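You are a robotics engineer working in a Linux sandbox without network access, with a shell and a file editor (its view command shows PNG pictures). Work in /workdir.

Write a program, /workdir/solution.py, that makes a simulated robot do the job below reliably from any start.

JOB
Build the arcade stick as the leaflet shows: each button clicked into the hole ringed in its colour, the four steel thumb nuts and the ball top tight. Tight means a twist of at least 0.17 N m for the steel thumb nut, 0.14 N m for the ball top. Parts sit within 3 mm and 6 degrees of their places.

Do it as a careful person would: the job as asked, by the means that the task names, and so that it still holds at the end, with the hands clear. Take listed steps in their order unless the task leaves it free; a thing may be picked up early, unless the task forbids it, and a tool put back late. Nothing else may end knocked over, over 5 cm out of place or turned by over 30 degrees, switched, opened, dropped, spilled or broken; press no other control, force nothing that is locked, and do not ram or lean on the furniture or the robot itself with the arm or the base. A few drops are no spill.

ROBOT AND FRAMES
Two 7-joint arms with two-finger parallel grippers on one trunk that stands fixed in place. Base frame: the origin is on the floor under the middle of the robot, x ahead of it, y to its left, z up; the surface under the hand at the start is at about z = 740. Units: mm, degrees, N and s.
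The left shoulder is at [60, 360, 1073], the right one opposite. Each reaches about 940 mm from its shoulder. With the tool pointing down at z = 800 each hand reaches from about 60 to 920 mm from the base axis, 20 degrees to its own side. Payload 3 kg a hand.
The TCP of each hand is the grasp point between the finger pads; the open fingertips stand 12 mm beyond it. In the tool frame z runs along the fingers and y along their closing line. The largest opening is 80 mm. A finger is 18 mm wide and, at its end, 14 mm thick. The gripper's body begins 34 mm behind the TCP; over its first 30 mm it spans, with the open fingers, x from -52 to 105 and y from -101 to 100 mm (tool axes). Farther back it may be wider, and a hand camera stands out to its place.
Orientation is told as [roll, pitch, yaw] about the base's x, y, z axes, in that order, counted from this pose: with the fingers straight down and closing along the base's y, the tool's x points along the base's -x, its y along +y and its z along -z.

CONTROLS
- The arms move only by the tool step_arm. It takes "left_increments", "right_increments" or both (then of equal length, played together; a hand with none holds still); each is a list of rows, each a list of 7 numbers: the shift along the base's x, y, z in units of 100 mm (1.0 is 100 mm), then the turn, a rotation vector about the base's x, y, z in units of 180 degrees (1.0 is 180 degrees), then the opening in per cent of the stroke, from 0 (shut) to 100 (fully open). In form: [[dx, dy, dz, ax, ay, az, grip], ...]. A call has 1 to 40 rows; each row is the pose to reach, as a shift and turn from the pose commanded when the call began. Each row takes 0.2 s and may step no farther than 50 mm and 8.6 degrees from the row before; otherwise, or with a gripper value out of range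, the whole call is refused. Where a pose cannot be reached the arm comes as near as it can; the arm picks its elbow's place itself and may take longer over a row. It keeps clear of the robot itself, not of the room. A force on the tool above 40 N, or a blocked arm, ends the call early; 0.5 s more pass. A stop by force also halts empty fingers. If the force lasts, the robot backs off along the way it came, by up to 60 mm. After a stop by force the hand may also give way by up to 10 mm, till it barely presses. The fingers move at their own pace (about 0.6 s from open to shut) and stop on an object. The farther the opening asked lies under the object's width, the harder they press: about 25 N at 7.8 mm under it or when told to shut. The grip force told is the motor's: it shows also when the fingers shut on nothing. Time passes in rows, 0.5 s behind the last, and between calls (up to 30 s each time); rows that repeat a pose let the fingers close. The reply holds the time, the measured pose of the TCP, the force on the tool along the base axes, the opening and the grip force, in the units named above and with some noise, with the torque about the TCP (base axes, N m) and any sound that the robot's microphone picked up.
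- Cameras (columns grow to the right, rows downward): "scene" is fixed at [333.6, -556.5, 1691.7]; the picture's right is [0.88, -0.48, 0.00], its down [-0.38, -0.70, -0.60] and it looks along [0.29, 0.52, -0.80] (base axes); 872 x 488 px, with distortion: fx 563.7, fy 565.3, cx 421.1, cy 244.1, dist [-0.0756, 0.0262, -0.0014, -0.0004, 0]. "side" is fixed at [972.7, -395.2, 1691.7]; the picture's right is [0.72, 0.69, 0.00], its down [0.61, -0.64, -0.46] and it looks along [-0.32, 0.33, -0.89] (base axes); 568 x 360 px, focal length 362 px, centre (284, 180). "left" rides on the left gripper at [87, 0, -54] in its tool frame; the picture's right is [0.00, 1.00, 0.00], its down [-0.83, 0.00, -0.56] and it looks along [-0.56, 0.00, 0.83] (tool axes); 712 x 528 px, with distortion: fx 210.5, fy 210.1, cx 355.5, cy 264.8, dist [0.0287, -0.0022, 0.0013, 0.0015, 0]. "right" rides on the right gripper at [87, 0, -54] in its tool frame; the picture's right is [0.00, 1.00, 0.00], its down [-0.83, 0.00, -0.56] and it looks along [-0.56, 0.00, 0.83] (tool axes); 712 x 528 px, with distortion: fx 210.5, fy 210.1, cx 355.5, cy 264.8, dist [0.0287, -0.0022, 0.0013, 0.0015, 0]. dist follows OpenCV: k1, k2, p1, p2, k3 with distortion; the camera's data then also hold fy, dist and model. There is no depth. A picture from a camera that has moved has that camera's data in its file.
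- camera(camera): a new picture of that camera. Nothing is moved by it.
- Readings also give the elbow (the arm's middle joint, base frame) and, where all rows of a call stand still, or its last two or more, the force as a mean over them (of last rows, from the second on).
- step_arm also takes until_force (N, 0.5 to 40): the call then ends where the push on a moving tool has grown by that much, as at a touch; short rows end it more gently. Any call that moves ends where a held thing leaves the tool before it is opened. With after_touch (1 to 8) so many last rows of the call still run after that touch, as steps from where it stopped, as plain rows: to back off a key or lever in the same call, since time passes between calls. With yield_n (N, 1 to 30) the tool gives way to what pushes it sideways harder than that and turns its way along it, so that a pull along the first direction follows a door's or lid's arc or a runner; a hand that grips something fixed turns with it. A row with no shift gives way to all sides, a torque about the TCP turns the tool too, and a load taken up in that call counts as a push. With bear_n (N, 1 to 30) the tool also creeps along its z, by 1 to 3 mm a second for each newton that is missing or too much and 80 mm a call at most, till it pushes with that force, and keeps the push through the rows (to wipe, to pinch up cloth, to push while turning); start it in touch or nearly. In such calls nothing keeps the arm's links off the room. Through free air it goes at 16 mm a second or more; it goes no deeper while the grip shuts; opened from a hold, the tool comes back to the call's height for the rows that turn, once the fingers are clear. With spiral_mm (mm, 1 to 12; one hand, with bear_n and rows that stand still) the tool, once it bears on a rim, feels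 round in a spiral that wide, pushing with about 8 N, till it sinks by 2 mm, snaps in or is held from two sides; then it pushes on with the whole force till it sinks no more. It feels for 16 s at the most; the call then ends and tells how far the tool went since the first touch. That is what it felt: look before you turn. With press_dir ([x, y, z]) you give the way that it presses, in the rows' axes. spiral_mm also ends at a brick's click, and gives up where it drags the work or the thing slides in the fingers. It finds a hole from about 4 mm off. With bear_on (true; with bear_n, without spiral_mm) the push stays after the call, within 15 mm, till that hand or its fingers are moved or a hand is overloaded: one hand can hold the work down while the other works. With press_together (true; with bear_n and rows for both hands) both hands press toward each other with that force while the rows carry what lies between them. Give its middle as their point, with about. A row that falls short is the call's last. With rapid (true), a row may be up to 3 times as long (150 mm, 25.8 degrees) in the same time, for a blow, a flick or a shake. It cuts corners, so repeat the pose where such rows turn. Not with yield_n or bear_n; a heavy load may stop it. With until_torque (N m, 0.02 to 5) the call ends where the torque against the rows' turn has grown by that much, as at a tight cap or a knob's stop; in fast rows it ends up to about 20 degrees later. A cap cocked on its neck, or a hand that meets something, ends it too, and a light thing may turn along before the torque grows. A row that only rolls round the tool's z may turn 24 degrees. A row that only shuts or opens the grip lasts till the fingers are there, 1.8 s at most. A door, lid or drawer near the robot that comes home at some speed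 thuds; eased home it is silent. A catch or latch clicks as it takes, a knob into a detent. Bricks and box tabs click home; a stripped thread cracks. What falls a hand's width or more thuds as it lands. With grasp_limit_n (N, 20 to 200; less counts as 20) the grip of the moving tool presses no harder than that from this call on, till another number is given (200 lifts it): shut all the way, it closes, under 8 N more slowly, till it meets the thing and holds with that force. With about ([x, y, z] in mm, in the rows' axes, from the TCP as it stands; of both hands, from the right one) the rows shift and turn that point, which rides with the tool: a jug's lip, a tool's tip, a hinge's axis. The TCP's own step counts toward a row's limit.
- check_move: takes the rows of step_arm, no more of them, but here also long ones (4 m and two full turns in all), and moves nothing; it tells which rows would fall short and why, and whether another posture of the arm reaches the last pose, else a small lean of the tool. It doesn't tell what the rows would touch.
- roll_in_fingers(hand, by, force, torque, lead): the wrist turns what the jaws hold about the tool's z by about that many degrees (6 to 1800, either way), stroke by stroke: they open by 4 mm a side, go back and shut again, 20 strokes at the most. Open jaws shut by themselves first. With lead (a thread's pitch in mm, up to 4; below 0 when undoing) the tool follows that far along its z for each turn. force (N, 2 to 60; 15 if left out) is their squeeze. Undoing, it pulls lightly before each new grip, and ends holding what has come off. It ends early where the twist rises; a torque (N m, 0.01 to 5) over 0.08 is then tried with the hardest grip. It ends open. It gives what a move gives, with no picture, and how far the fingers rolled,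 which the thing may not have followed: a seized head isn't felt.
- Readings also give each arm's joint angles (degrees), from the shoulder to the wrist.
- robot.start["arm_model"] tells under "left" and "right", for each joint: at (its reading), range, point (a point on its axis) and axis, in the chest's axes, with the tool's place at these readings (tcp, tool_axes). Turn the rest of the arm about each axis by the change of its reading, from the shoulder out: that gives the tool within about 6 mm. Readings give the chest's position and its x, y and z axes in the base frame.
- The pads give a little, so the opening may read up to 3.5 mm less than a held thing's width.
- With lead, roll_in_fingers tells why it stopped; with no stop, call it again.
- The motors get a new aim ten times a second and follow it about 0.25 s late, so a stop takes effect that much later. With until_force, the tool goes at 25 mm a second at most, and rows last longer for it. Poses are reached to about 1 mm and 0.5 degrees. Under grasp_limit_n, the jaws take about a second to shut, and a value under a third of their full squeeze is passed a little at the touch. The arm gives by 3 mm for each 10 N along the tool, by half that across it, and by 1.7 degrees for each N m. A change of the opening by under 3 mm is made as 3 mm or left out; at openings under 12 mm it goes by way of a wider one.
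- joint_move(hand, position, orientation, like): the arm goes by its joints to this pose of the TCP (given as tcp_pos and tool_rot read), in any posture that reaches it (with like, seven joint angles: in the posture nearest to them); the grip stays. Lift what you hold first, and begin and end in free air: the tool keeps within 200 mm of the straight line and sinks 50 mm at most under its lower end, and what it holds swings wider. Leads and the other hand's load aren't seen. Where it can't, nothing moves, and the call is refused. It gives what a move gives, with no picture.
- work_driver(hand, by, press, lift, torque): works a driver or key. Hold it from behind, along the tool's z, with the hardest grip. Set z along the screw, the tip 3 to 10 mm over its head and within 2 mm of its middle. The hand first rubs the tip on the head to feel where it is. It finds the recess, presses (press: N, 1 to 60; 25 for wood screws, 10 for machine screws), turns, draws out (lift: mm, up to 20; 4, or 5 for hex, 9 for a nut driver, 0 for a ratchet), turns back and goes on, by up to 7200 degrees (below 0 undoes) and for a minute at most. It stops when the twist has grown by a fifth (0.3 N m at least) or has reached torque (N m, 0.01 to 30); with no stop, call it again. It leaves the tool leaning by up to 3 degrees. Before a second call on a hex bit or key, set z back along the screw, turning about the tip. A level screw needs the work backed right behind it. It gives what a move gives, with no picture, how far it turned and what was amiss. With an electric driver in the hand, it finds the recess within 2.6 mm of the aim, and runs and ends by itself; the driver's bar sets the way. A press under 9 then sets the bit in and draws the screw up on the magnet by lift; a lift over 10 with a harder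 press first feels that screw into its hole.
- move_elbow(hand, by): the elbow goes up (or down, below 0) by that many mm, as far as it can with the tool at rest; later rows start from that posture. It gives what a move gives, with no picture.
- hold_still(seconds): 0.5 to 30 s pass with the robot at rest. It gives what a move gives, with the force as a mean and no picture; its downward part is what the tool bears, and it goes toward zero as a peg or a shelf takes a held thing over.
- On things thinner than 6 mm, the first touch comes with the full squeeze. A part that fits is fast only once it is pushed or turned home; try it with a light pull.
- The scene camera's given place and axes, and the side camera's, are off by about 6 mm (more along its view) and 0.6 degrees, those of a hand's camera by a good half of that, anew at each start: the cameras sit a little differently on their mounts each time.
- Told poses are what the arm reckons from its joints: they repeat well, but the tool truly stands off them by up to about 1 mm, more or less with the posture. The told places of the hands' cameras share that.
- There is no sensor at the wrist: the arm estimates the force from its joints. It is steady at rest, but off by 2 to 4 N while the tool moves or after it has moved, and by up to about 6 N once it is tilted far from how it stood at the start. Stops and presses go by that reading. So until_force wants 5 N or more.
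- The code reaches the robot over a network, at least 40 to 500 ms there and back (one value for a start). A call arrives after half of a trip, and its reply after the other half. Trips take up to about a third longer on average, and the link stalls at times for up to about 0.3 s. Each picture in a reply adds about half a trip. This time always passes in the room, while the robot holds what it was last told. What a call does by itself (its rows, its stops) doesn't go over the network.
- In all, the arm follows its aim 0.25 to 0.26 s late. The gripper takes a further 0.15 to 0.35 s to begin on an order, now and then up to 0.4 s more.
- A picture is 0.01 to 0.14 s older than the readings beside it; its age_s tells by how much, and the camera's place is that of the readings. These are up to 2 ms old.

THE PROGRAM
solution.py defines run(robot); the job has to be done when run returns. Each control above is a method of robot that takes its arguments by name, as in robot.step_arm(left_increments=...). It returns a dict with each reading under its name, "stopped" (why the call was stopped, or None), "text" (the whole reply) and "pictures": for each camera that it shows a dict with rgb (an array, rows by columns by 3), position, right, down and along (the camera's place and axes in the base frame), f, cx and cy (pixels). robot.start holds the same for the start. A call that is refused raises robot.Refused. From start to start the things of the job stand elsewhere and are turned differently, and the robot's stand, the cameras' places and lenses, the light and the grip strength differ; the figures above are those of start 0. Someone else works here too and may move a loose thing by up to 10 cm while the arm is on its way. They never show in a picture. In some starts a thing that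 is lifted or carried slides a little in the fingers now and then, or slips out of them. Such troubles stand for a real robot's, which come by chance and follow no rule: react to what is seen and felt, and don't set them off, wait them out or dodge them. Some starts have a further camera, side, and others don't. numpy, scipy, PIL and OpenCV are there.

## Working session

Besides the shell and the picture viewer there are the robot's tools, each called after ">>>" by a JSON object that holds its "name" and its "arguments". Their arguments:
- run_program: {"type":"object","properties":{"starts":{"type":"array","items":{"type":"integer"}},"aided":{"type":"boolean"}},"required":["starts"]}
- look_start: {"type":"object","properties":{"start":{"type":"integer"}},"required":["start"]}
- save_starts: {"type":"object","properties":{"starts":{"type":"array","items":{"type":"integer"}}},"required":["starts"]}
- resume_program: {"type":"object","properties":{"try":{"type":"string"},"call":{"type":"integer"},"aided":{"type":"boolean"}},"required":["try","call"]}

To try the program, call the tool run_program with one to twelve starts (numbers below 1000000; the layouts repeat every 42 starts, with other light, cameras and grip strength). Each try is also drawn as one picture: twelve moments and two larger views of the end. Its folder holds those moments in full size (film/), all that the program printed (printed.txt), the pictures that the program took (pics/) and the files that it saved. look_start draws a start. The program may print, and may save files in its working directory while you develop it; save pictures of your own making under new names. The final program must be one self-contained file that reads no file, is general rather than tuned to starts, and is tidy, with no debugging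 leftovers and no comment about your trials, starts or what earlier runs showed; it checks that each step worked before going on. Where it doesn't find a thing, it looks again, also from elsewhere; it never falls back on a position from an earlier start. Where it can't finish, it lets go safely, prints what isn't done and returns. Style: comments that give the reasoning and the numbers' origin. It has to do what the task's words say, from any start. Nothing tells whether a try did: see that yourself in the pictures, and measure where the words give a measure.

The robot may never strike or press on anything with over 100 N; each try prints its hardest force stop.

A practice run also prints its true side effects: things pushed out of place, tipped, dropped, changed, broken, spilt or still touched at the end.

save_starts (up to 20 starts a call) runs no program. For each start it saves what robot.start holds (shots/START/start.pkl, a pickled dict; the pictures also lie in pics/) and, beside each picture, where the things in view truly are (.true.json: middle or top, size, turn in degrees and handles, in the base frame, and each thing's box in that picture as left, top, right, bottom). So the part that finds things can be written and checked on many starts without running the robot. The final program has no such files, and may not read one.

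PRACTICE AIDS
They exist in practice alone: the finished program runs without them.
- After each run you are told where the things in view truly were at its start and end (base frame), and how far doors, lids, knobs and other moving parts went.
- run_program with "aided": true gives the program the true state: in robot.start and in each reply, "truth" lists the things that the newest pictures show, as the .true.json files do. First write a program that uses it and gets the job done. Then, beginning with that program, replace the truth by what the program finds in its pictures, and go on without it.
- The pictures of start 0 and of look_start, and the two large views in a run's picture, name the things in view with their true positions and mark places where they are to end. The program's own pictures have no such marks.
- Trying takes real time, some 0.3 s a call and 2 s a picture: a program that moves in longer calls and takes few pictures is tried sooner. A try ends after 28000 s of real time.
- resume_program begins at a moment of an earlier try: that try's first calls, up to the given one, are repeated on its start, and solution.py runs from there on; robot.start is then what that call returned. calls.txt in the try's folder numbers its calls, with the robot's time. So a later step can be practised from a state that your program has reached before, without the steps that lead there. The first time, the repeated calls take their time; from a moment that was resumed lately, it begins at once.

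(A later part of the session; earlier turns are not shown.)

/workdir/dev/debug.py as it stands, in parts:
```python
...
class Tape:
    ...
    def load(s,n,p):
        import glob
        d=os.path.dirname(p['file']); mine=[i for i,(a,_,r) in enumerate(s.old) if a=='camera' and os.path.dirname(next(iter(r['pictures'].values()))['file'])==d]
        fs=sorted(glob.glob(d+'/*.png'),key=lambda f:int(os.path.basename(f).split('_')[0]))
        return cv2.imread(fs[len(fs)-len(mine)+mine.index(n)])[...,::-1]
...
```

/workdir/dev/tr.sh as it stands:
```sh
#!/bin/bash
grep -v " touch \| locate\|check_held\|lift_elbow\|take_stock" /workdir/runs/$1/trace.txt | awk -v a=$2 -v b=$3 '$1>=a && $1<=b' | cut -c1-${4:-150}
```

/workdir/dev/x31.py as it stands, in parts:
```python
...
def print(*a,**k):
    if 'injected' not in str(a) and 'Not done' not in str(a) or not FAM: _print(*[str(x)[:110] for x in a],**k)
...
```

>>> {"name": "run_program", "arguments": {"starts": [172,46,214,55,143,144,154,156,157,158,159,160]}}

```text
start 172: the program ran to its end; ended at 1984 s after 987 calls; force stops 0; side effects: none; picture: runs/091_start172/film.png
truly, at the start (base frame, mm): lever unit middle [743.0, 206.0, 780.0], turned 146.0 degrees; encoder board middle [747.0, -74.0, 756.0], turned -159.0 degrees; shaft sleeve middle [513.0, -171.0, 757.0], turned 85.0 degrees; dust washer middle [745.0, -50.0, 760.0], turned -98.0 degrees; control panel middle [643.0, 378.0, 768.0], turned -8.0 degrees; steel thumb nut middle [434.0, -147.0, 746.0], turned 116.0 degrees; steel thumb nut middle [361.0, -121.0, 746.0], turned 143.0 degrees; steel thumb nut middle [625.0, -319.0, 746.0], turned 21.0 degrees; steel thumb nut middle [577.0, -302.0, 746.0], turned -159.0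 degrees; red arcade button middle [673.0, -159.0, 755.0], turned 107.0 degrees; yellow arcade button middle [406.0, 27.0, 755.0], turned -38.0 degrees; blue arcade button middle [603.0, -148.0, 755.0], turned -77.0 degrees; white arcade button middle [788.0, -242.0, 755.0], turned 159.0 degrees; blue arcade button middle [474.0, -267.0, 755.0], turned -100.0 degrees; white arcade button middle [639.0, -64.0, 755.0], turned -89.0 degrees; red arcade button middle [774.0, -174.0, 755.0], turned -27.0 degrees
truly, at the end (base frame, mm): lever unit middle [589.0, 174.0, 786.0], turned 91.0 degrees; encoder board middle [587.0, 53.0, 760.0], turned -91.0 degrees; shaft sleeve middle [589.0, 174.0, 801.0], turned 112.0 degrees; dust washer middle [590.0, 173.0, 791.0], turned 47.0 degrees; control panel middle [592.0, 97.0, 788.0], turned -90.0 degrees; steel thumb nut middle [661.0, 209.0, 796.0], turned -105.0 degrees; steel thumb nut middle [527.0, 210.0, 796.0], turned -79.0 degrees; steel thumb nut middle [524.0, -13.0, 796.0], turned -143.0 degrees; steel thumb nut middle [658.0, -15.0, 796.0], turned -65.0 degrees; red arcade button middle [600.0, 115.0, 784.0], turned 91.0 degrees; yellow arcade button middle [567.0, 2.0, 784.0], turned -128.0 degrees; blue arcade button middle [611.0, 39.0, 784.0], turned -47.0 degrees; white arcade button middle [574.0, 78.0, 784.0], turned -112.0 degrees; blue arcade button middle [562.0, 116.0, 784.0], turned -146.0 degrees; white arcade button middle [605.0, 1.0, 784.0], turned -75.0 degrees; red arcade button middle [573.0, 40.0, 784.0], turned -27.0 degrees
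washer: the washer does not go in
The arcade stick is built.
calls 988 real 1357 cpu 76

start 46: the program ran to its end; ended at 2171 s after 959 calls; force stops 1, the hardest at 40 N; side effects: none; picture: runs/091_start46/film.png
truly, at the start (base frame, mm): lever unit middle [743.0, 206.0, 780.0], turned 146.0 degrees; encoder board middle [747.0, -74.0, 756.0], turned -159.0 degrees; shaft sleeve middle [513.0, -171.0, 757.0], turned 85.0 degrees; dust washer middle [745.0, -51.0, 760.0], turned -98.0 degrees; control panel middle [643.0, 378.0, 768.0], turned -8.0 degrees; steel thumb nut middle [434.0, -147.0, 746.0], turned 116.0 degrees; steel thumb nut middle [361.0, -122.0, 746.0], turned 143.0 degrees; steel thumb nut middle [625.0, -320.0, 746.0], turned 21.0 degrees; steel thumb nut middle [577.0, -302.0, 746.0], turned -159.0 degrees; red arcade button middle [673.0, -159.0, 755.0], turned 107.0 degrees; yellow arcade button middle [406.0, 27.0, 755.0], turned -38.0 degrees; blue arcade button middle [603.0, -148.0, 755.0], turned -77.0 degrees; white arcade button middle [788.0, -242.0, 755.0], turned 159.0 degrees; blue arcade button middle [473.0, -267.0, 755.0], turned -100.0 degrees; white arcade button middle [639.0, -64.0, 755.0], turned -89.0 degrees; red arcade button middle [774.0, -174.0, 755.0], turned -27.0 degrees
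truly, at the end (base frame, mm): lever unit middle [593.0, 176.0, 786.0], turned 90.0 degrees; encoder board middle [590.0, 56.0, 760.0], turned -91.0 degrees; shaft sleeve middle [593.0, 176.0, 801.0], turned 101.0 degrees; dust washer middle [594.0, 177.0, 791.0], turned 95.0 degrees; control panel middle [596.0, 100.0, 788.0], turned -91.0 degrees; steel thumb nut middle [530.0, 213.0, 796.0], turned 113.0 degrees; steel thumb nut middle [664.0, 211.0, 796.0], turned -44.0 degrees; steel thumb nut middle [527.0, -11.0, 796.0], turned -155.0 degrees; steel thumb nut middle [661.0, -12.0, 796.0], turned -50.0 degrees; red arcade button middle [605.0, 118.0, 784.0], turned 107.0 degrees; yellow arcade button middle [616.0, 80.0, 784.0], turned -68.0 degrees; blue arcade button middle [615.0, 42.0, 784.0], turned -33.0 degrees; white arcade button middle [578.0, 80.0, 784.0], turned -112.0 degrees; blue arcade button middle [567.0, 118.0, 784.0], turned -146.0 degrees; white arcade button middle [609.0, 4.0, 784.0], turned -74.0 degrees; red arcade button middle [577.0, 42.0, 784.0], turned -30.0 degrees
The arcade stick is built.
calls 960 real 1350 cpu 113

start 214: the program ran to its end; ended at 1986 s after 901 calls; force stops 0; side effects: none; picture: runs/091_start214/film.png
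truly, at the start (base frame, mm): lever unit middle [743.0, 206.0, 780.0], turned 146.0 degrees; encoder board middle [747.0, -74.0, 756.0], turned -159.0 degrees; shaft sleeve middle [513.0, -171.0, 757.0], turned 85.0 degrees; dust washer middle [745.0, -51.0, 760.0], turned -98.0 degrees; control panel middle [643.0, 378.0, 768.0], turned -8.0 degrees; steel thumb nut middle [434.0, -147.0, 746.0], turned 116.0 degrees; steel thumb nut middle [361.0, -122.0, 746.0], turned 143.0 degrees; steel thumb nut middle [625.0, -320.0, 746.0], turned 21.0 degrees; steel thumb nut middle [577.0, -302.0, 746.0], turned -159.0 degrees; red arcade button middle [673.0, -159.0, 755.0], turned 107.0 degrees; yellow arcade button middle [406.0, 27.0, 755.0], turned -38.0 degrees; blue arcade button middle [603.0, -148.0, 755.0], turned -77.0 degrees; white arcade button middle [788.0, -242.0, 755.0], turned 159.0 degrees; blue arcade button middle [473.0, -267.0, 755.0], turned -100.0 degrees; white arcade button middle [639.0, -64.0, 755.0], turned -89.0 degrees; red arcade button middle [774.0, -174.0, 755.0], turned -27.0 degrees
truly, at the end (base frame, mm): lever unit middle [588.0, 175.0, 786.0], turned 89.0 degrees; encoder board middle [585.0, 54.0, 760.0], turned -91.0 degrees; shaft sleeve middle [588.0, 175.0, 801.0], turned 146.0 degrees; dust washer middle [589.0, 175.0, 791.0], turned -20.0 degrees; control panel middle [590.0, 99.0, 788.0], turned -91.0 degrees; steel thumb nut middle [660.0, 210.0, 796.0], turned 31.0 degrees; steel thumb nut middle [526.0, 213.0, 796.0], turned -53.0 degrees; steel thumb nut middle [521.0, -11.0, 796.0], turned -146.0 degrees; steel thumb nut middle [655.0, -14.0, 796.0], turned -73.0 degrees; red arcade button middle [598.0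, 117.0, 784.0], turned 105.0 degrees; yellow arcade button middle [564.0, 4.0, 784.0], turned -31.0 degrees; blue arcade button middle [609.0, 41.0, 784.0], turned -48.0 degrees; white arcade button middle [571.0, 80.0, 784.0], turned -113.0 degrees; blue arcade button middle [560.0, 118.0, 784.0], turned -148.0 degrees; white arcade button middle [602.0, 3.0, 784.0], turned -75.0 degrees; red arcade button middle [571.0, 42.0, 784.0], turned -28.0 degrees
board: the fingers read 0.0 mm on the board
thumb nut: the thumb nut has slipped out of the fingers
thumb nut: the thumb nut has slipped out of the fingers
yellow button: the yellow button has slipped out of the fingers
The arcade stick is built.
calls 902 real 1311 cpu 158

start 55: the program ran to its end; ended at 2074 s after 876 calls; force stops 1, the hardest at 40 N; side effects: none; picture: runs/091_start55/film.png
truly, at the start (base frame, mm): lever unit middle [762.0, 237.0, 780.0], turned -71.0 degrees; encoder board middle [739.0, -128.0, 764.0], turned -70.0 degrees; shaft sleeve middle [706.0, 104.0, 757.0], turned -16.0 degrees; dust washer middle [741.0, -87.0, 758.0], turned -88.0 degrees; control panel middle [541.0, 315.0, 768.0], turned -9.0 degrees; steel thumb nut middle [754.0, -264.0, 746.0], turned -120.0 degrees; steel thumb nut middle [551.0, -256.0, 746.0], turned -104.0 degrees; steel thumb nut middle [552.0, -204.0, 746.0], turned 139.0 degrees; steel thumb nut middle [610.0, -200.0, 746.0], turned -90.0 degrees; red arcade button middle [467.0, 119.0, 755.0], turned -37.0 degrees; yellow arcade button middle [579.0, -150.0, 755.0], turned -32.0 degrees; blue arcade button middle [439.0, -16.0, 755.0], turned 47.0 degrees; white arcade button middle [699.0, -205.0, 755.0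], turned 87.0 degrees; blue arcade button middle [368.0, -237.0, 755.0], turned -124.0 degrees; white arcade button middle [461.0, -242.0, 755.0], turned -66.0 degrees; red arcade button middle [451.0, -94.0, 755.0], turned -43.0 degrees
truly, at the end (base frame, mm): lever unit middle [594.0, 122.0, 786.0], turned -90.0 degrees; encoder board middle [591.0, 1.0, 760.0], turned -91.0 degrees; shaft sleeve middle [594.0, 122.0, 801.0], turned -78.0 degrees; dust washer middle [594.0, 122.0, 791.0], turned -88.0 degrees; control panel middle [596.0, 47.0, 788.0], turned -91.0 degrees; steel thumb nut middle [661.0, -67.0, 796.0], turned -6.0 degrees; steel thumb nut middle [532.0, 159.0, 796.0], turned 129.0 degrees; steel thumb nut middle [665.0, 157.0, 796.0], turned -83.0 degrees; steel thumb nut middle [527.0, -64.0, 796.0], turned -14.0 degrees; red arcade button middle [577.0, -11.0, 784.0], turned -158.0 degrees; yellow arcade button middle [570.0, -49.0, 784.0], turned -62.0 degrees; blue arcade button middle [615.0, -12.0, 784.0], turned 121.0 degrees; white arcade button middle [608.0, -50.0, 784.0], turned 132.0 degrees; blue arcade button middle [567.0, 65.0, 784.0], turned -171.0 degrees; white arcade button middle [578.0, 27.0, 784.0], turned 23.0 degrees; red arcade button middle [605.0, 64.0, 784.0], turned -150.0 degrees
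sleeve: the fingers met something on their way down to the sleeve
sleeve: the fingers met something on their way down to the sleeve
sleeve: the fingers met something on their way down to the sleeve
The arcade stick is built.
calls 877 real 1382 cpu 198

start 143: the program ran to its end; ended at 1919 s after 807 calls; force stops 0; side effects: none; picture: runs/091_start143/film.png
truly, at the start (base frame, mm): lever unit middle [757.0, 228.0, 780.0], turned 107.0 degrees; encoder board middle [740.0, 59.0, 761.0], turned -89.0 degrees; shaft sleeve middle [522.0, -165.0, 757.0], turned -45.0 degrees; dust washer middle [741.0, -52.0, 757.0], turned -89.0 degrees; control panel middle [633.0, 413.0, 768.0], turned 2.0 degrees; steel thumb nut middle [688.0, -195.0, 746.0], turned 96.0 degrees; steel thumb nut middle [674.0, -55.0, 746.0], turned 86.0 degrees; steel thumb nut middle [531.0, -120.0, 746.0], turned 126.0 degrees; steel thumb nut middle [677.0, -243.0, 746.0], turned 172.0 degrees; red arcade button middle [606.0, -196.0, 755.0], turned 173.0 degrees; yellow arcade button middle [467.0, -183.0, 755.0], turned 125.0 degrees; blue arcade button middle [607.0, -100.0, 755.0], turned -95.0 degrees; white arcade button middle [371.0, -197.0, 755.0], turned -132.0 degrees; blue arcade button middle [440.0, 135.0, 755.0], turned 86.0 degrees; white arcade button middle [555.0, -275.0, 755.0], turned 67.0 degrees; red arcade button middle [450.0, -54.0, 755.0], turned 27.0 degrees
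truly, at the end (base frame, mm): lever unit middle [590.0, 175.0, 786.0], turned 89.0 degrees; encoder board middle [587.0, 54.0, 760.0], turned -91.0 degrees; shaft sleeve middle [590.0, 174.0, 801.0], turned -13.0 degrees; dust washer middle [590.0, 175.0, 791.0], turned -137.0 degrees; control panel middle [592.0, 98.0, 788.0], turned -91.0 degrees; steel thumb nut middle [523.0, -12.0, 796.0], turned -133.0 degrees; steel thumb nut middle [657.0, -15.0, 796.0], turned -76.0 degrees; steel thumb nut middle [528.0, 212.0, 796.0], turned -96.0 degrees; steel thumb nut middle [662.0, 209.0, 796.0], turned -43.0 degrees; red arcade button middle [601.0, 116.0, 784.0], turned 171.0 degrees; yellow arcade button middle [612.0, 78.0, 784.0], turned 168.0 degrees; blue arcade button middle [563.0, 117.0, 784.0], turned -155.0 degrees; white arcade button middle [574.0, 79.0, 784.0], turned -60.0 degrees; blue arcade button middle [611.0, 40.0, 784.0], turned 10.0 degrees; white arcade button middle [604.0, 2.0, 784.0], turned 111.0 degrees; red arcade button middle [573.0, 41.0, 784.0], turned 41.0 degrees
The arcade stick is built.
calls 808 real 1165 cpu 79

start 144: the program ran to its end; ended at 2164 s after 996 calls; force stops 0; side effects: none; picture: runs/091_start144/film.png
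truly, at the start (base frame, mm): lever unit middle [794.0, 236.0, 780.0], turned -92.0 degrees; encoder board middle [801.0, -45.0, 750.0], turned 145.0 degrees; shaft sleeve middle [707.0, 268.0, 757.0], turned -84.0 degrees; dust washer middle [811.0, -1.0, 760.0], turned -84.0 degrees; control panel middle [673.0, 382.0, 768.0], turned 3.0 degrees; steel thumb nut middle [661.0, -102.0, 746.0], turned 178.0 degrees; steel thumb nut middle [700.0, -82.0, 746.0], turned -85.0 degrees; steel thumb nut middle [474.0, -178.0, 746.0], turned 73.0 degrees; steel thumb nut middle [822.0, -282.0, 746.0], turned 49.0 degrees; red arcade button middle [822.0, -149.0, 755.0], turned 23.0 degrees; yellow arcade button middle [578.0, -100.0, 755.0], turned -177.0 degrees; blue arcade button middle [592.0, -227.0, 755.0], turned 166.0 degrees; white arcade button middle [474.0, 60.0, 755.0], turned -10.0 degrees; blue arcade button middle [439.0, -59.0, 755.0], turned -40.0 degrees; white arcade button middle [884.0, -205.0, 755.0], turned 38.0 degrees; red arcade button middle [649.0, -295.0, 755.0], turned -45.0 degrees
truly, at the end (base frame, mm): lever unit middle [639.0, 174.0, 786.0], turned -90.0 degrees; encoder board middle [636.0, 54.0, 760.0], turned -91.0 degrees; shaft sleeve middle [640.0, 174.0, 801.0], turned 86.0 degrees; dust washer middle [640.0, 174.0, 791.0], turned -164.0 degrees; control panel middle [641.0, 98.0, 788.0], turned -91.0 degrees; steel thumb nut middle [711.0, 209.0, 796.0], turned -14.0 degrees; steel thumb nut middle [706.0, -15.0, 796.0], turned 28.0 degrees; steel thumb nut middle [577.0, 212.0, 796.0], turned -107.0 degrees; steel thumb nut middle [572.0, -12.0, 796.0], turned -147.0 degrees; red arcade button middle [622.0, 41.0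, 784.0], turned 52.0 degrees; yellow arcade button middle [615.0, 3.0, 784.0], turned 166.0 degrees; blue arcade button middle [612.0, 117.0, 784.0], turned 119.0 degrees; white arcade button middle [623.0, 79.0, 784.0], turned -26.0 degrees; blue arcade button middle [660.0, 40.0, 784.0], turned -42.0 degrees; white arcade button middle [653.0, 2.0, 784.0], turned 171.0 degrees; red arcade button middle [650.0, 116.0, 784.0], turned -31.0 degrees
ball top: the ball top has slipped out of the fingers
Not sure: a thumb nut is screwed down, but its twist could not be felt.
The arcade stick is built.
calls 997 real 1373 cpu 106

start 154: the program ran to its end; ended at 1617 s after 767 calls; force stops 0; side effects: none; picture: runs/091_start154/film.png
truly, at the start (base frame, mm): lever unit middle [757.0, 216.0, 780.0], turned -96.0 degrees; encoder board middle [742.0, 134.0, 761.0], turned -2.0 degrees; shaft sleeve middle [882.0, -191.0, 757.0], turned 64.0 degrees; dust washer middle [754.0, 2.0, 757.0], turned -82.0 degrees; control panel middle [624.0, 411.0, 768.0], turned -4.0 degrees; steel thumb nut middle [656.0, -73.0, 746.0], turned 153.0 degrees; steel thumb nut middle [877.0, -240.0, 746.0], turned 19.0 degrees; steel thumb nut middle [594.0, -194.0, 746.0], turned -74.0 degrees; steel thumb nut middle [610.0, -89.0, 746.0], turned 14.0 degrees; red arcade button middle [475.0, -223.0, 755.0], turned 67.0 degrees; yellow arcade button middle [390.0, -43.0, 755.0], turned 20.0 degrees; blue arcade button middle [722.0, -253.0, 755.0], turned -77.0 degrees; white arcade button middle [655.0, -297.0, 755.0], turned 159.0 degrees; blue arcade button middle [409.0, 78.0, 755.0], turned 54.0 degrees; white arcade button middle [730.0, -107.0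, 755.0], turned -57.0 degrees; red arcade button middle [660.0, -221.0, 755.0], turned 156.0 degrees
truly, at the end (base frame, mm): lever unit middle [591.0, 177.0, 786.0], turned -90.0 degrees; encoder board middle [589.0, 56.0, 760.0], turned -90.0 degrees; shaft sleeve middle [591.0, 177.0, 801.0], turned 96.0 degrees; dust washer middle [591.0, 176.0, 791.0], turned -46.0 degrees; control panel middle [595.0, 101.0, 788.0], turned -90.0 degrees; steel thumb nut middle [662.0, 213.0, 796.0], turned -60.0 degrees; steel thumb nut middle [661.0, -11.0, 796.0], turned -98.0 degrees; steel thumb nut middle [528.0, 213.0, 796.0], turned 106.0 degrees; steel thumb nut middle [527.0, -11.0, 796.0], turned 125.0 degrees; red arcade button middle [603.0, 119.0, 784.0], turned 96.0 degrees; yellow arcade button middle [615.0, 81.0, 784.0], turned 94.0 degrees; blue arcade button middle [614.0, 43.0, 784.0], turned -48.0 degrees; white arcade button middle [577.0, 81.0, 784.0], turned -97.0 degrees; blue arcade button middle [565.0, 119.0, 784.0], turned 61.0 degrees; white arcade button middle [608.0, 5.0, 784.0], turned -73.0 degrees; red arcade button middle [576.0, 43.0, 784.0], turned 141.0 degrees
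blue button: the fingers read 0.0 mm on the blue button
The arcade stick is built.
calls 768 real 1027 cpu 111

start 156: the program ran to its end; ended at 1646 s after 814 calls; force stops 0; side effects: none; picture: runs/091_start156/film.png
truly, at the start (base frame, mm): lever unit middle [759.0, 112.0, 780.0], turned -66.0 degrees; encoder board middle [762.0, -25.0, 759.0], turned 63.0 degrees; shaft sleeve middle [763.0, -307.0, 757.0], turned 149.0 degrees; dust washer middle [745.0, -111.0, 757.0], turned -90.0 degrees; control panel middle [566.0, 316.0, 768.0], turned -14.0 degrees; steel thumb nut middle [561.0, -349.0, 746.0], turned -158.0 degrees; steel thumb nut middle [689.0, -412.0, 746.0], turned 66.0 degrees; steel thumb nut middle [688.0, -288.0, 746.0], turned 108.0 degrees; steel thumb nut middle [739.0, -355.0, 746.0], turned -158.0 degrees; red arcade button middle [819.0, -325.0, 755.0], turned -178.0 degrees; yellow arcade button middle [596.0, -182.0, 755.0], turned 22.0 degrees; blue arcade button middle [521.0, -239.0, 755.0], turned -132.0 degrees; white arcade button middle [487.0, -346.0, 755.0], turned -89.0 degrees; blue arcade button middle [779.0, -253.0, 755.0], turned -122.0 degrees; white arcade button middle [431.0, -69.0, 755.0], turned 92.0 degrees; red arcade button middle [657.0, -213.0, 755.0], turned 55.0 degrees
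truly, at the end (base frame, mm): lever unit middle [591.0, 73.0, 786.0], turned -90.0 degrees; encoder board middle [589.0, -48.0, 760.0], turned -90.0 degrees; shaft sleeve middle [591.0, 73.0, 801.0], turned -180.0 degrees; dust washer middle [591.0, 74.0, 791.0], turned -45.0 degrees; control panel middle [594.0, -4.0, 788.0], turned -90.0 degrees; steel thumb nut middle [662.0, 109.0, 796.0], turned 12.0 degrees; steel thumb nut middle [528.0, 109.0, 796.0], turned -98.0 degrees; steel thumb nut middle [661.0, -115.0, 796.0], turned -105.0 degrees; steel thumb nut middle [527.0, -115.0, 796.0], turned -26.0 degrees; red arcade button middle [575.0, -62.0, 784.0], turned -178.0 degrees; yellow arcade button middle [569.0, -100.0, 784.0], turned -23.0 degrees; blue arcade button middle [564.0, 14.0, 784.0], turned -178.0 degrees; white arcade button middle [576.0, -24.0, 784.0], turned 8.0 degrees; blue arcade button middle [613.0, -62.0, 784.0], turned -48.0 degrees; white arcade button middle [607.0, -100.0, 784.0], turned 166.0 degrees; red arcade button middle [602.0, 14.0, 784.0], turned 25.0 degrees
white button: the fingers read 0.0 mm on the white button
The arcade stick is built.
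calls 815 real 1123 cpu 75

start 157: the program ran to its end; ended at 1574 s after 766 calls; force stops 0; side effects: none; picture: runs/091_start157/film.png
truly, at the start (base frame, mm): lever unit middle [740.0, 116.0, 780.0], turned -75.0 degrees; encoder board middle [752.0, -59.0, 759.0], turned -177.0 degrees; shaft sleeve middle [622.0, -387.0, 757.0], turned -153.0 degrees; dust washer middle [749.0, -158.0, 757.0], turned -83.0 degrees; control panel middle [619.0, 285.0, 768.0], turned 12.0 degrees; steel thumb nut middle [425.0, -107.0, 746.0], turned 173.0 degrees; steel thumb nut middle [421.0, 18.0, 746.0], turned -109.0 degrees; steel thumb nut middle [791.0, -367.0, 746.0], turned 145.0 degrees; steel thumb nut middle [869.0, -347.0, 746.0], turned 37.0 degrees; red arcade button middle [653.0, -174.0, 755.0], turned 102.0 degrees; yellow arcade button middle [439.0, -322.0, 755.0], turned -65.0 degrees; blue arcade button middle [615.0, -301.0, 755.0], turned -149.0 degrees; white arcade button middle [410.0, -252.0, 755.0], turned -180.0 degrees; blue arcade button middle [660.0, -234.0, 755.0], turned 10.0 degrees; white arcade button middle [467.0, -396.0, 755.0], turned 26.0 degrees; red arcade button middle [540.0, -405.0, 755.0], turned -95.0 degrees
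truly, at the end (base frame, mm): lever unit middle [589.0, 75.0, 786.0], turned -89.0 degrees; encoder board middle [587.0, -46.0, 760.0], turned -91.0 degrees; shaft sleeve middle [589.0, 75.0, 801.0], turned -174.0 degrees; dust washer middle [589.0, 74.0, 791.0], turned -129.0 degrees; control panel middle [592.0, -1.0, 788.0], turned -91.0 degrees; steel thumb nut middle [661.0, 110.0, 796.0], turned -111.0 degrees; steel thumb nut middle [527.0, 112.0, 796.0], turned -39.0 degrees; steel thumb nut middle [524.0, -112.0, 796.0], turned -86.0 degrees; steel thumb nut middle [658.0, -114.0, 796.0], turned 173.0 degrees; red arcade button middle [573.0, -59.0, 784.0], turned 56.0 degrees; yellow arcade button middle [567.0, -97.0, 784.0], turned -67.0 degrees; blue arcade button middle [611.0, -59.0, 784.0], turned -105.0 degrees; white arcade button middle [574.0, -21.0, 784.0], turned -90.0 degrees; blue arcade button middle [562.0, 17.0, 784.0], turned -36.0 degrees; white arcade button middle [605.0, -97.0, 784.0], turned 86.0 degrees; red arcade button middle [600.0, 17.0, 784.0], turned -80.0 degrees
The arcade stick is built.
calls 767 real 1060 cpu 74

start 158: the program ran to its end; ended at 1654 s after 758 calls; force stops 0; side effects: none; picture: runs/091_start158/film.png
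truly, at the start (base frame, mm): lever unit middle [740.0, 121.0, 780.0], turned -170.0 degrees; encoder board middle [742.0, 33.0, 760.0], turned 18.0 degrees; shaft sleeve middle [768.0, -36.0, 763.0], turned 39.0 degrees; dust washer middle [730.0, -106.0, 757.0], turned -93.0 degrees; control panel middle [631.0, 302.0, 768.0], turned 9.0 degrees; steel thumb nut middle [708.0, -296.0, 746.0], turned 34.0 degrees; steel thumb nut middle [572.0, -349.0, 746.0], turned 130.0 degrees; steel thumb nut middle [603.0, -301.0, 746.0], turned -85.0 degrees; steel thumb nut middle [668.0, -189.0, 746.0], turned -70.0 degrees; red arcade button middle [647.0, -243.0, 755.0], turned 164.0 degrees; yellow arcade button middle [551.0, -281.0, 755.0], turned -169.0 degrees; blue arcade button middle [655.0, -307.0, 755.0], turned 64.0 degrees; white arcade button middle [713.0, -348.0, 755.0], turned -17.0 degrees; blue arcade button middle [740.0, -234.0, 755.0], turned 120.0 degrees; white arcade button middle [864.0, -334.0, 755.0], turned 6.0 degrees; red arcade button middle [425.0, -167.0, 755.0], turned 94.0 degrees
truly, at the end (base frame, mm): lever unit middle [589.0, 73.0, 786.0], turned 180.0 degrees; encoder board middle [587.0, -48.0, 760.0], turned -91.0 degrees; shaft sleeve middle [589.0, 73.0, 801.0], turned 113.0 degrees; dust washer middle [589.0, 73.0, 791.0], turned -154.0 degrees; control panel middle [593.0, -3.0, 788.0], turned -91.0 degrees; steel thumb nut middle [524.0, -114.0, 796.0], turned 171.0 degrees; steel thumb nut middle [661.0, 108.0, 796.0], turned -84.0 degrees; steel thumb nut middle [527.0, 110.0, 796.0], turned 100.0 degrees; steel thumb nut middle [658.0, -116.0, 796.0], turned 164.0 degrees; red arcade button middle [574.0, -61.0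, 784.0], turned 148.0 degrees; yellow arcade button middle [612.0, -23.0, 784.0], turned -124.0 degrees; blue arcade button middle [612.0, -61.0, 784.0], turned 108.0 degrees; white arcade button middle [574.0, -23.0, 784.0], turned 87.0 degrees; blue arcade button middle [563.0, 15.0, 784.0], turned 74.0 degrees; white arcade button middle [605.0, -99.0, 784.0], turned 80.0 degrees; red arcade button middle [601.0, 15.0, 784.0], turned 79.0 degrees
The arcade stick is built.
calls 759 real 1091 cpu 71

start 159: the program ran to its end; ended at 1995 s after 918 calls; force stops 0; side effects: none; picture: runs/091_start159/film.png
truly, at the start (base frame, mm): lever unit middle [745.0, 154.0, 780.0], turned -114.0 degrees; encoder board middle [776.0, -177.0, 749.0], turned -71.0 degrees; shaft sleeve middle [458.0, 6.0, 757.0], turned -116.0 degrees; dust washer middle [745.0, -111.0, 757.0], turned -90.0 degrees; control panel middle [577.0, 310.0, 768.0], turned 4.0 degrees; steel thumb nut middle [586.0, -261.0, 746.0], turned 155.0 degrees; steel thumb nut middle [714.0, -335.0, 746.0], turned 101.0 degrees; steel thumb nut middle [665.0, -402.0, 746.0], turned 76.0 degrees; steel thumb nut middle [688.0, -188.0, 746.0], turned 154.0 degrees; red arcade button middle [623.0, -182.0, 755.0], turned 82.0 degrees; yellow arcade button middle [787.0, -263.0, 755.0], turned 103.0 degrees; blue arcade button middle [714.0, -421.0, 755.0], turned 100.0 degrees; white arcade button middle [391.0, -121.0, 755.0], turned 38.0 degrees; blue arcade button middle [381.0, -281.0, 755.0], turned -156.0 degrees; white arcade button middle [637.0, -308.0, 755.0], turned 1.0 degrees; red arcade button middle [415.0, -354.0, 755.0], turned -170.0 degrees
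truly, at the end (base frame, mm): lever unit middle [589.0, 75.0, 786.0], turned -180.0 degrees; encoder board middle [587.0, -46.0, 760.0], turned -91.0 degrees; shaft sleeve middle [589.0, 75.0, 801.0], turned -138.0 degrees; dust washer middle [589.0, 75.0, 791.0], turned -135.0 degrees; control panel middle [592.0, -1.0, 788.0], turned -90.0 degrees; steel thumb nut middle [660.0, 110.0, 796.0], turned -130.0 degrees; steel thumb nut middle [524.0, -113.0, 796.0], turned -117.0 degrees; steel thumb nut middle [526.0, 111.0, 796.0], turned -51.0 degrees; steel thumb nut middle [658.0, -114.0, 796.0], turned 18.0 degrees; red arcade button middle [574.0, -59.0, 784.0], turned 21.0 degrees; yellow arcade button middle [568.0, -96.0, 784.0], turned 132.0 degrees; blue arcade button middle [562.0, 18.0, 784.0], turned 69.0 degrees; white arcade button middle [606.0, -97.0, 784.0], turned 82.0 degrees; blue arcade button middle [612.0, -59.0, 784.0], turned -98.0 degrees; white arcade button middle [574.0, -21.0, 784.0], turned 105.0 degrees; red arcade button middle [600.0, 17.0, 784.0], turned -155.0 degrees
lever: the lever has slipped out of the fingers
blue button: the blue button has slipped out of the fingers
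black button: the black button has slipped out of the fingers
black button: the black button has slipped out of the fingers
The arcade stick is built.
calls 919 real 1385 cpu 291

start 160: the program ran to its end; ended at 1658 s after 786 calls; force stops 0; side effects: none; picture: runs/091_start160/film.png
truly, at the start (base frame, mm): lever unit middle [749.0, 218.0, 780.0], turned 64.0 degrees; encoder board middle [727.0, 6.0, 752.0], turned -81.0 degrees; shaft sleeve middle [648.0, -148.0, 757.0], turned -127.0 degrees; dust washer middle [757.0, -46.0, 757.0], turned -92.0 degrees; control panel middle [570.0, 394.0, 768.0], turned 10.0 degrees; steel thumb nut middle [527.0, -65.0, 746.0], turned -49.0 degrees; steel thumb nut middle [603.0, -77.0, 746.0], turned 20.0 degrees; steel thumb nut middle [412.0, 27.0, 746.0], turned 145.0 degrees; steel thumb nut middle [769.0, -133.0, 746.0], turned 128.0 degrees; red arcade button middle [593.0, -212.0, 755.0], turned 177.0 degrees; yellow arcade button middle [453.0, 95.0, 755.0], turned -63.0 degrees; blue arcade button middle [451.0, -247.0, 755.0], turned 85.0 degrees; white arcade button middle [536.0, -132.0, 755.0], turned 9.0 degrees; blue arcade button middle [452.0, -104.0, 755.0], turned -100.0 degrees; white arcade button middle [710.0, -220.0, 755.0], turned -146.0 degrees; red arcade button middle [523.0, -196.0, 755.0], turned 167.0 degrees
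truly, at the end (base frame, mm): lever unit middle [592.0, 178.0, 786.0], turned 0.0 degrees; encoder board middle [589.0, 57.0, 760.0], turned -91.0 degrees; shaft sleeve middle [592.0, 178.0, 801.0], turned -80.0 degrees; dust washer middle [591.0, 177.0, 791.0], turned -60.0 degrees; control panel middle [594.0, 102.0, 788.0], turned -91.0 degrees; steel thumb nut middle [659.0, -12.0, 796.0], turned 87.0 degrees; steel thumb nut middle [663.0, 212.0, 796.0], turned 173.0 degrees; steel thumb nut middle [529.0, 215.0, 796.0], turned -169.0 degrees; steel thumb nut middle [525.0, -9.0, 796.0], turned -37.0 degrees; red arcade button middle [603.0, 120.0, 784.0], turned 177.0 degrees; yellow arcade button middle [569.0, 6.0, 784.0], turned 177.0 degrees; blue arcade button middle [613.0, 43.0, 784.0], turned 40.0 degrees; white arcade button middle [607.0, 5.0, 784.0], turned 38.0 degrees; blue arcade button middle [565.0, 120.0, 784.0], turned -160.0 degrees; white arcade button middle [576.0, 82.0, 784.0], turned -58.0 degrees; red arcade button middle [575.0, 44.0, 784.0], turned -121.0 degrees
red button: the fingers read 0.0 mm on the red button
The arcade stick is built.
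calls 787 real 1060 cpu 53
```

```bash
cd /workdir/dev; grep -n "feels_twist\|Trouble\|roll_in" /workdir/runs/091_start144/trace.txt | cut -c1-220 | head -40; echo; grep -n "roll_in" /workdir/runs/091_start144/calls.txt | cut -c1-200 | head -20
```

```text
63:206 438s STOP roll_in_fingers the twist at the wrist rose to the torque asked for
64:206 438s feels_twist True ['fingers rolled: 2.0', 'strokes: 2']
77:269 611s STOP roll_in_fingers the twist at the wrist rose to the torque asked for
78:269 611s feels_twist True ['fingers rolled: 2.0', 'strokes: 2']
93:333 788s feels_twist False ['fingers rolled: 60.0', 'strokes: 2']
94:354 858s feels_twist False ['fingers rolled: 60.0', 'strokes: 2']
95:375 925s feels_twist False ['fingers rolled: 60.0', 'strokes: 1']
109:443 1108s STOP roll_in_fingers the twist at the wrist rose to the torque asked for
110:443 1108s feels_twist True ['fingers rolled: 2.0', 'strokes: 2']
347:990 2154s STOP roll_in_fingers the twist at the wrist rose to the torque asked for
348:990 2154s feels_twist True ['fingers rolled: 1.0', 'strokes: 2']

206:206 437.9 s roll_in_fingers
269:269 610.6 s roll_in_fingers
333:333 787.7 s roll_in_fingers
354:354 858.4 s roll_in_fingers
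375:375 924.6 s roll_in_fingers
443:443 1107.5 s roll_in_fingers
990:990 2153.9 s roll_in_fingers
```

View /workdir/runs/091_start144/film.png

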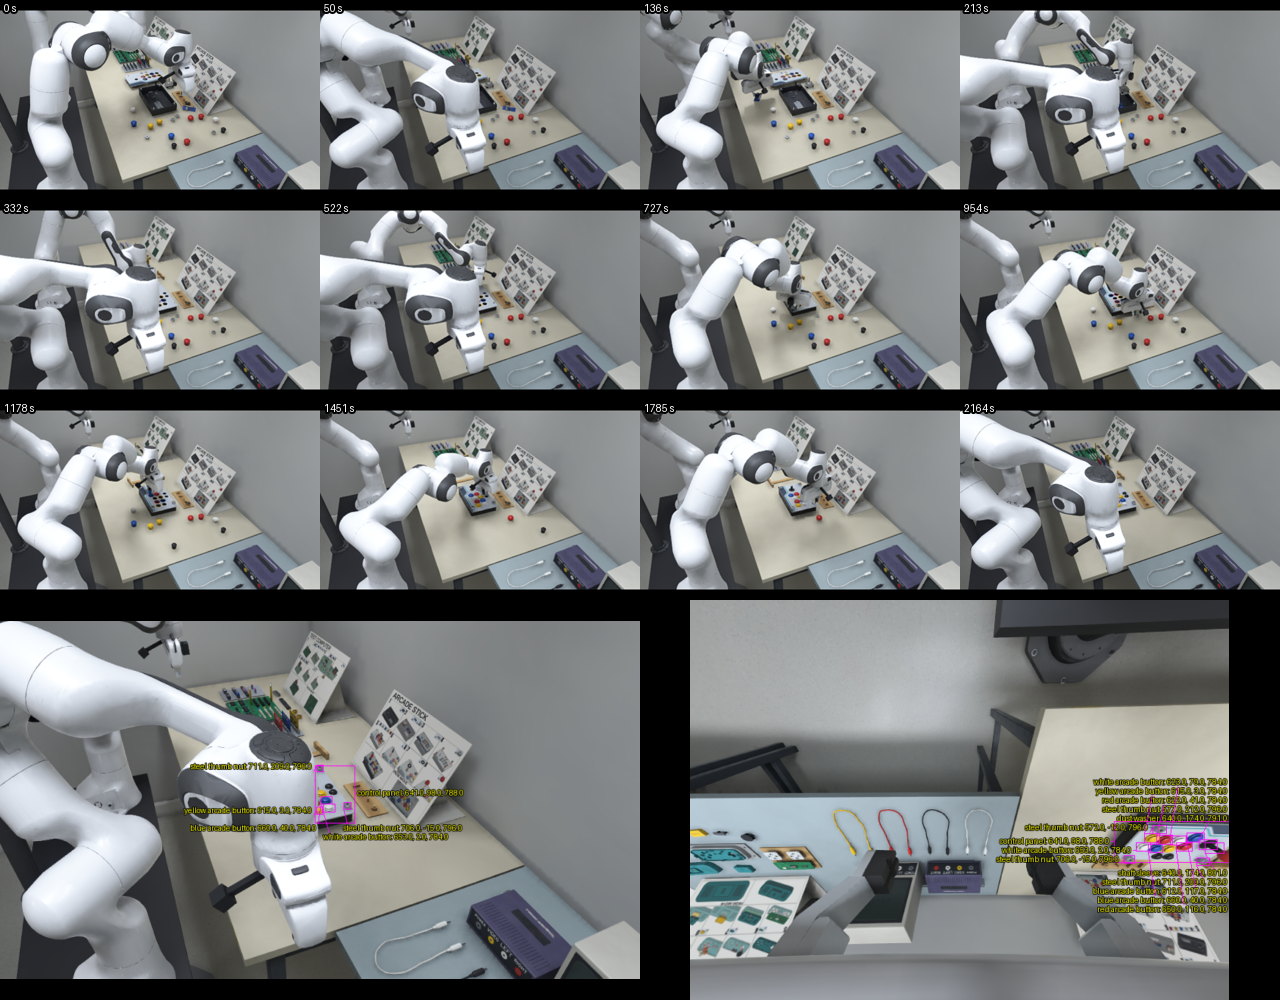

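```bash
cd /workdir/dev; ./tr.sh 091_start144 270 380 200; python3 - <<'E'
import pickle
L=pickle.load(open('/workdir/runs/091_start144/log.pkl','rb'))
print(type(L),len(L))
E
cat fl.py; cat grip.txt | head -30
```

```text
272 614s mount ok
275 620s best_grasp thumb nut grips right cost 2.4 w21.3 at (821.3,-282.8,752.8) y30.0 t0.0 to (576.1,-10.0,804.0) y119.9 t0.0
278 625s follow (821.9,-282.1,739.7) y-0.0 t0.0 0.76 e0.85 True
280 627s follow (821.9,-282.0,739.9) y0.0 t0.0 0.67 e0.82 True
284 633s pick [-0.55  0.16 12.85] [-0.26  0.11 29.86] w21.4 f23.7
293 653s start_thread (1,) [-0.    0.07  6.61] F[-2.9 -1.5  9.4] []
333 788s feels_twist False ['fingers rolled: 60.0', 'strokes: 2']
354 858s feels_twist False ['fingers rolled: 60.0', 'strokes: 2']
375 925s feels_twist False ['fingers rolled: 60.0', 'strokes: 1']
<class 'list'> 997
import pickle,sys
L=pickle.load(open(f'../runs/{sys.argv[1]}/log.pkl','rb'))
for i in range(int(sys.argv[2]),int(sys.argv[3])):
    n,k,r=L[i]; h=next((x for x in ('left','right') if x+'_increments' in k or k.get('hand')==x),None)
    if h and r.get(h+'_tcp_pos'): print(i,n[:4],len(k.get(h+'_increments',[])),r[h+'_tcp_pos'],r[h+'_tool_rot'],'F',r[h+'_contact_force'],'w',r[h+'_grip_width'],r.get('heard') or '',(r.get('stopped') or '')[:90])
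1788 1801 [(19.1, 19.3), (18.7, 18.8), (18.8, 18.9)]
1788 1801 [(17.1, 17.0), (17.3, 17.2), (16.5, 17.0)]
1788 1801 [(33.9, 34.3), (33.6, 34.3), (34.3, 35.1)]
1788 1802 [(17.7, 18.1), (18.3, 17.9), (18.1, 18.1)]
1805 1818 [(23.5, 26.3), (23.8, 25.3), (23.5, 25.7)]
1805 1818 [(17.2, 17.2), (17.2, 17.3), (17.1, 17.6)]
```

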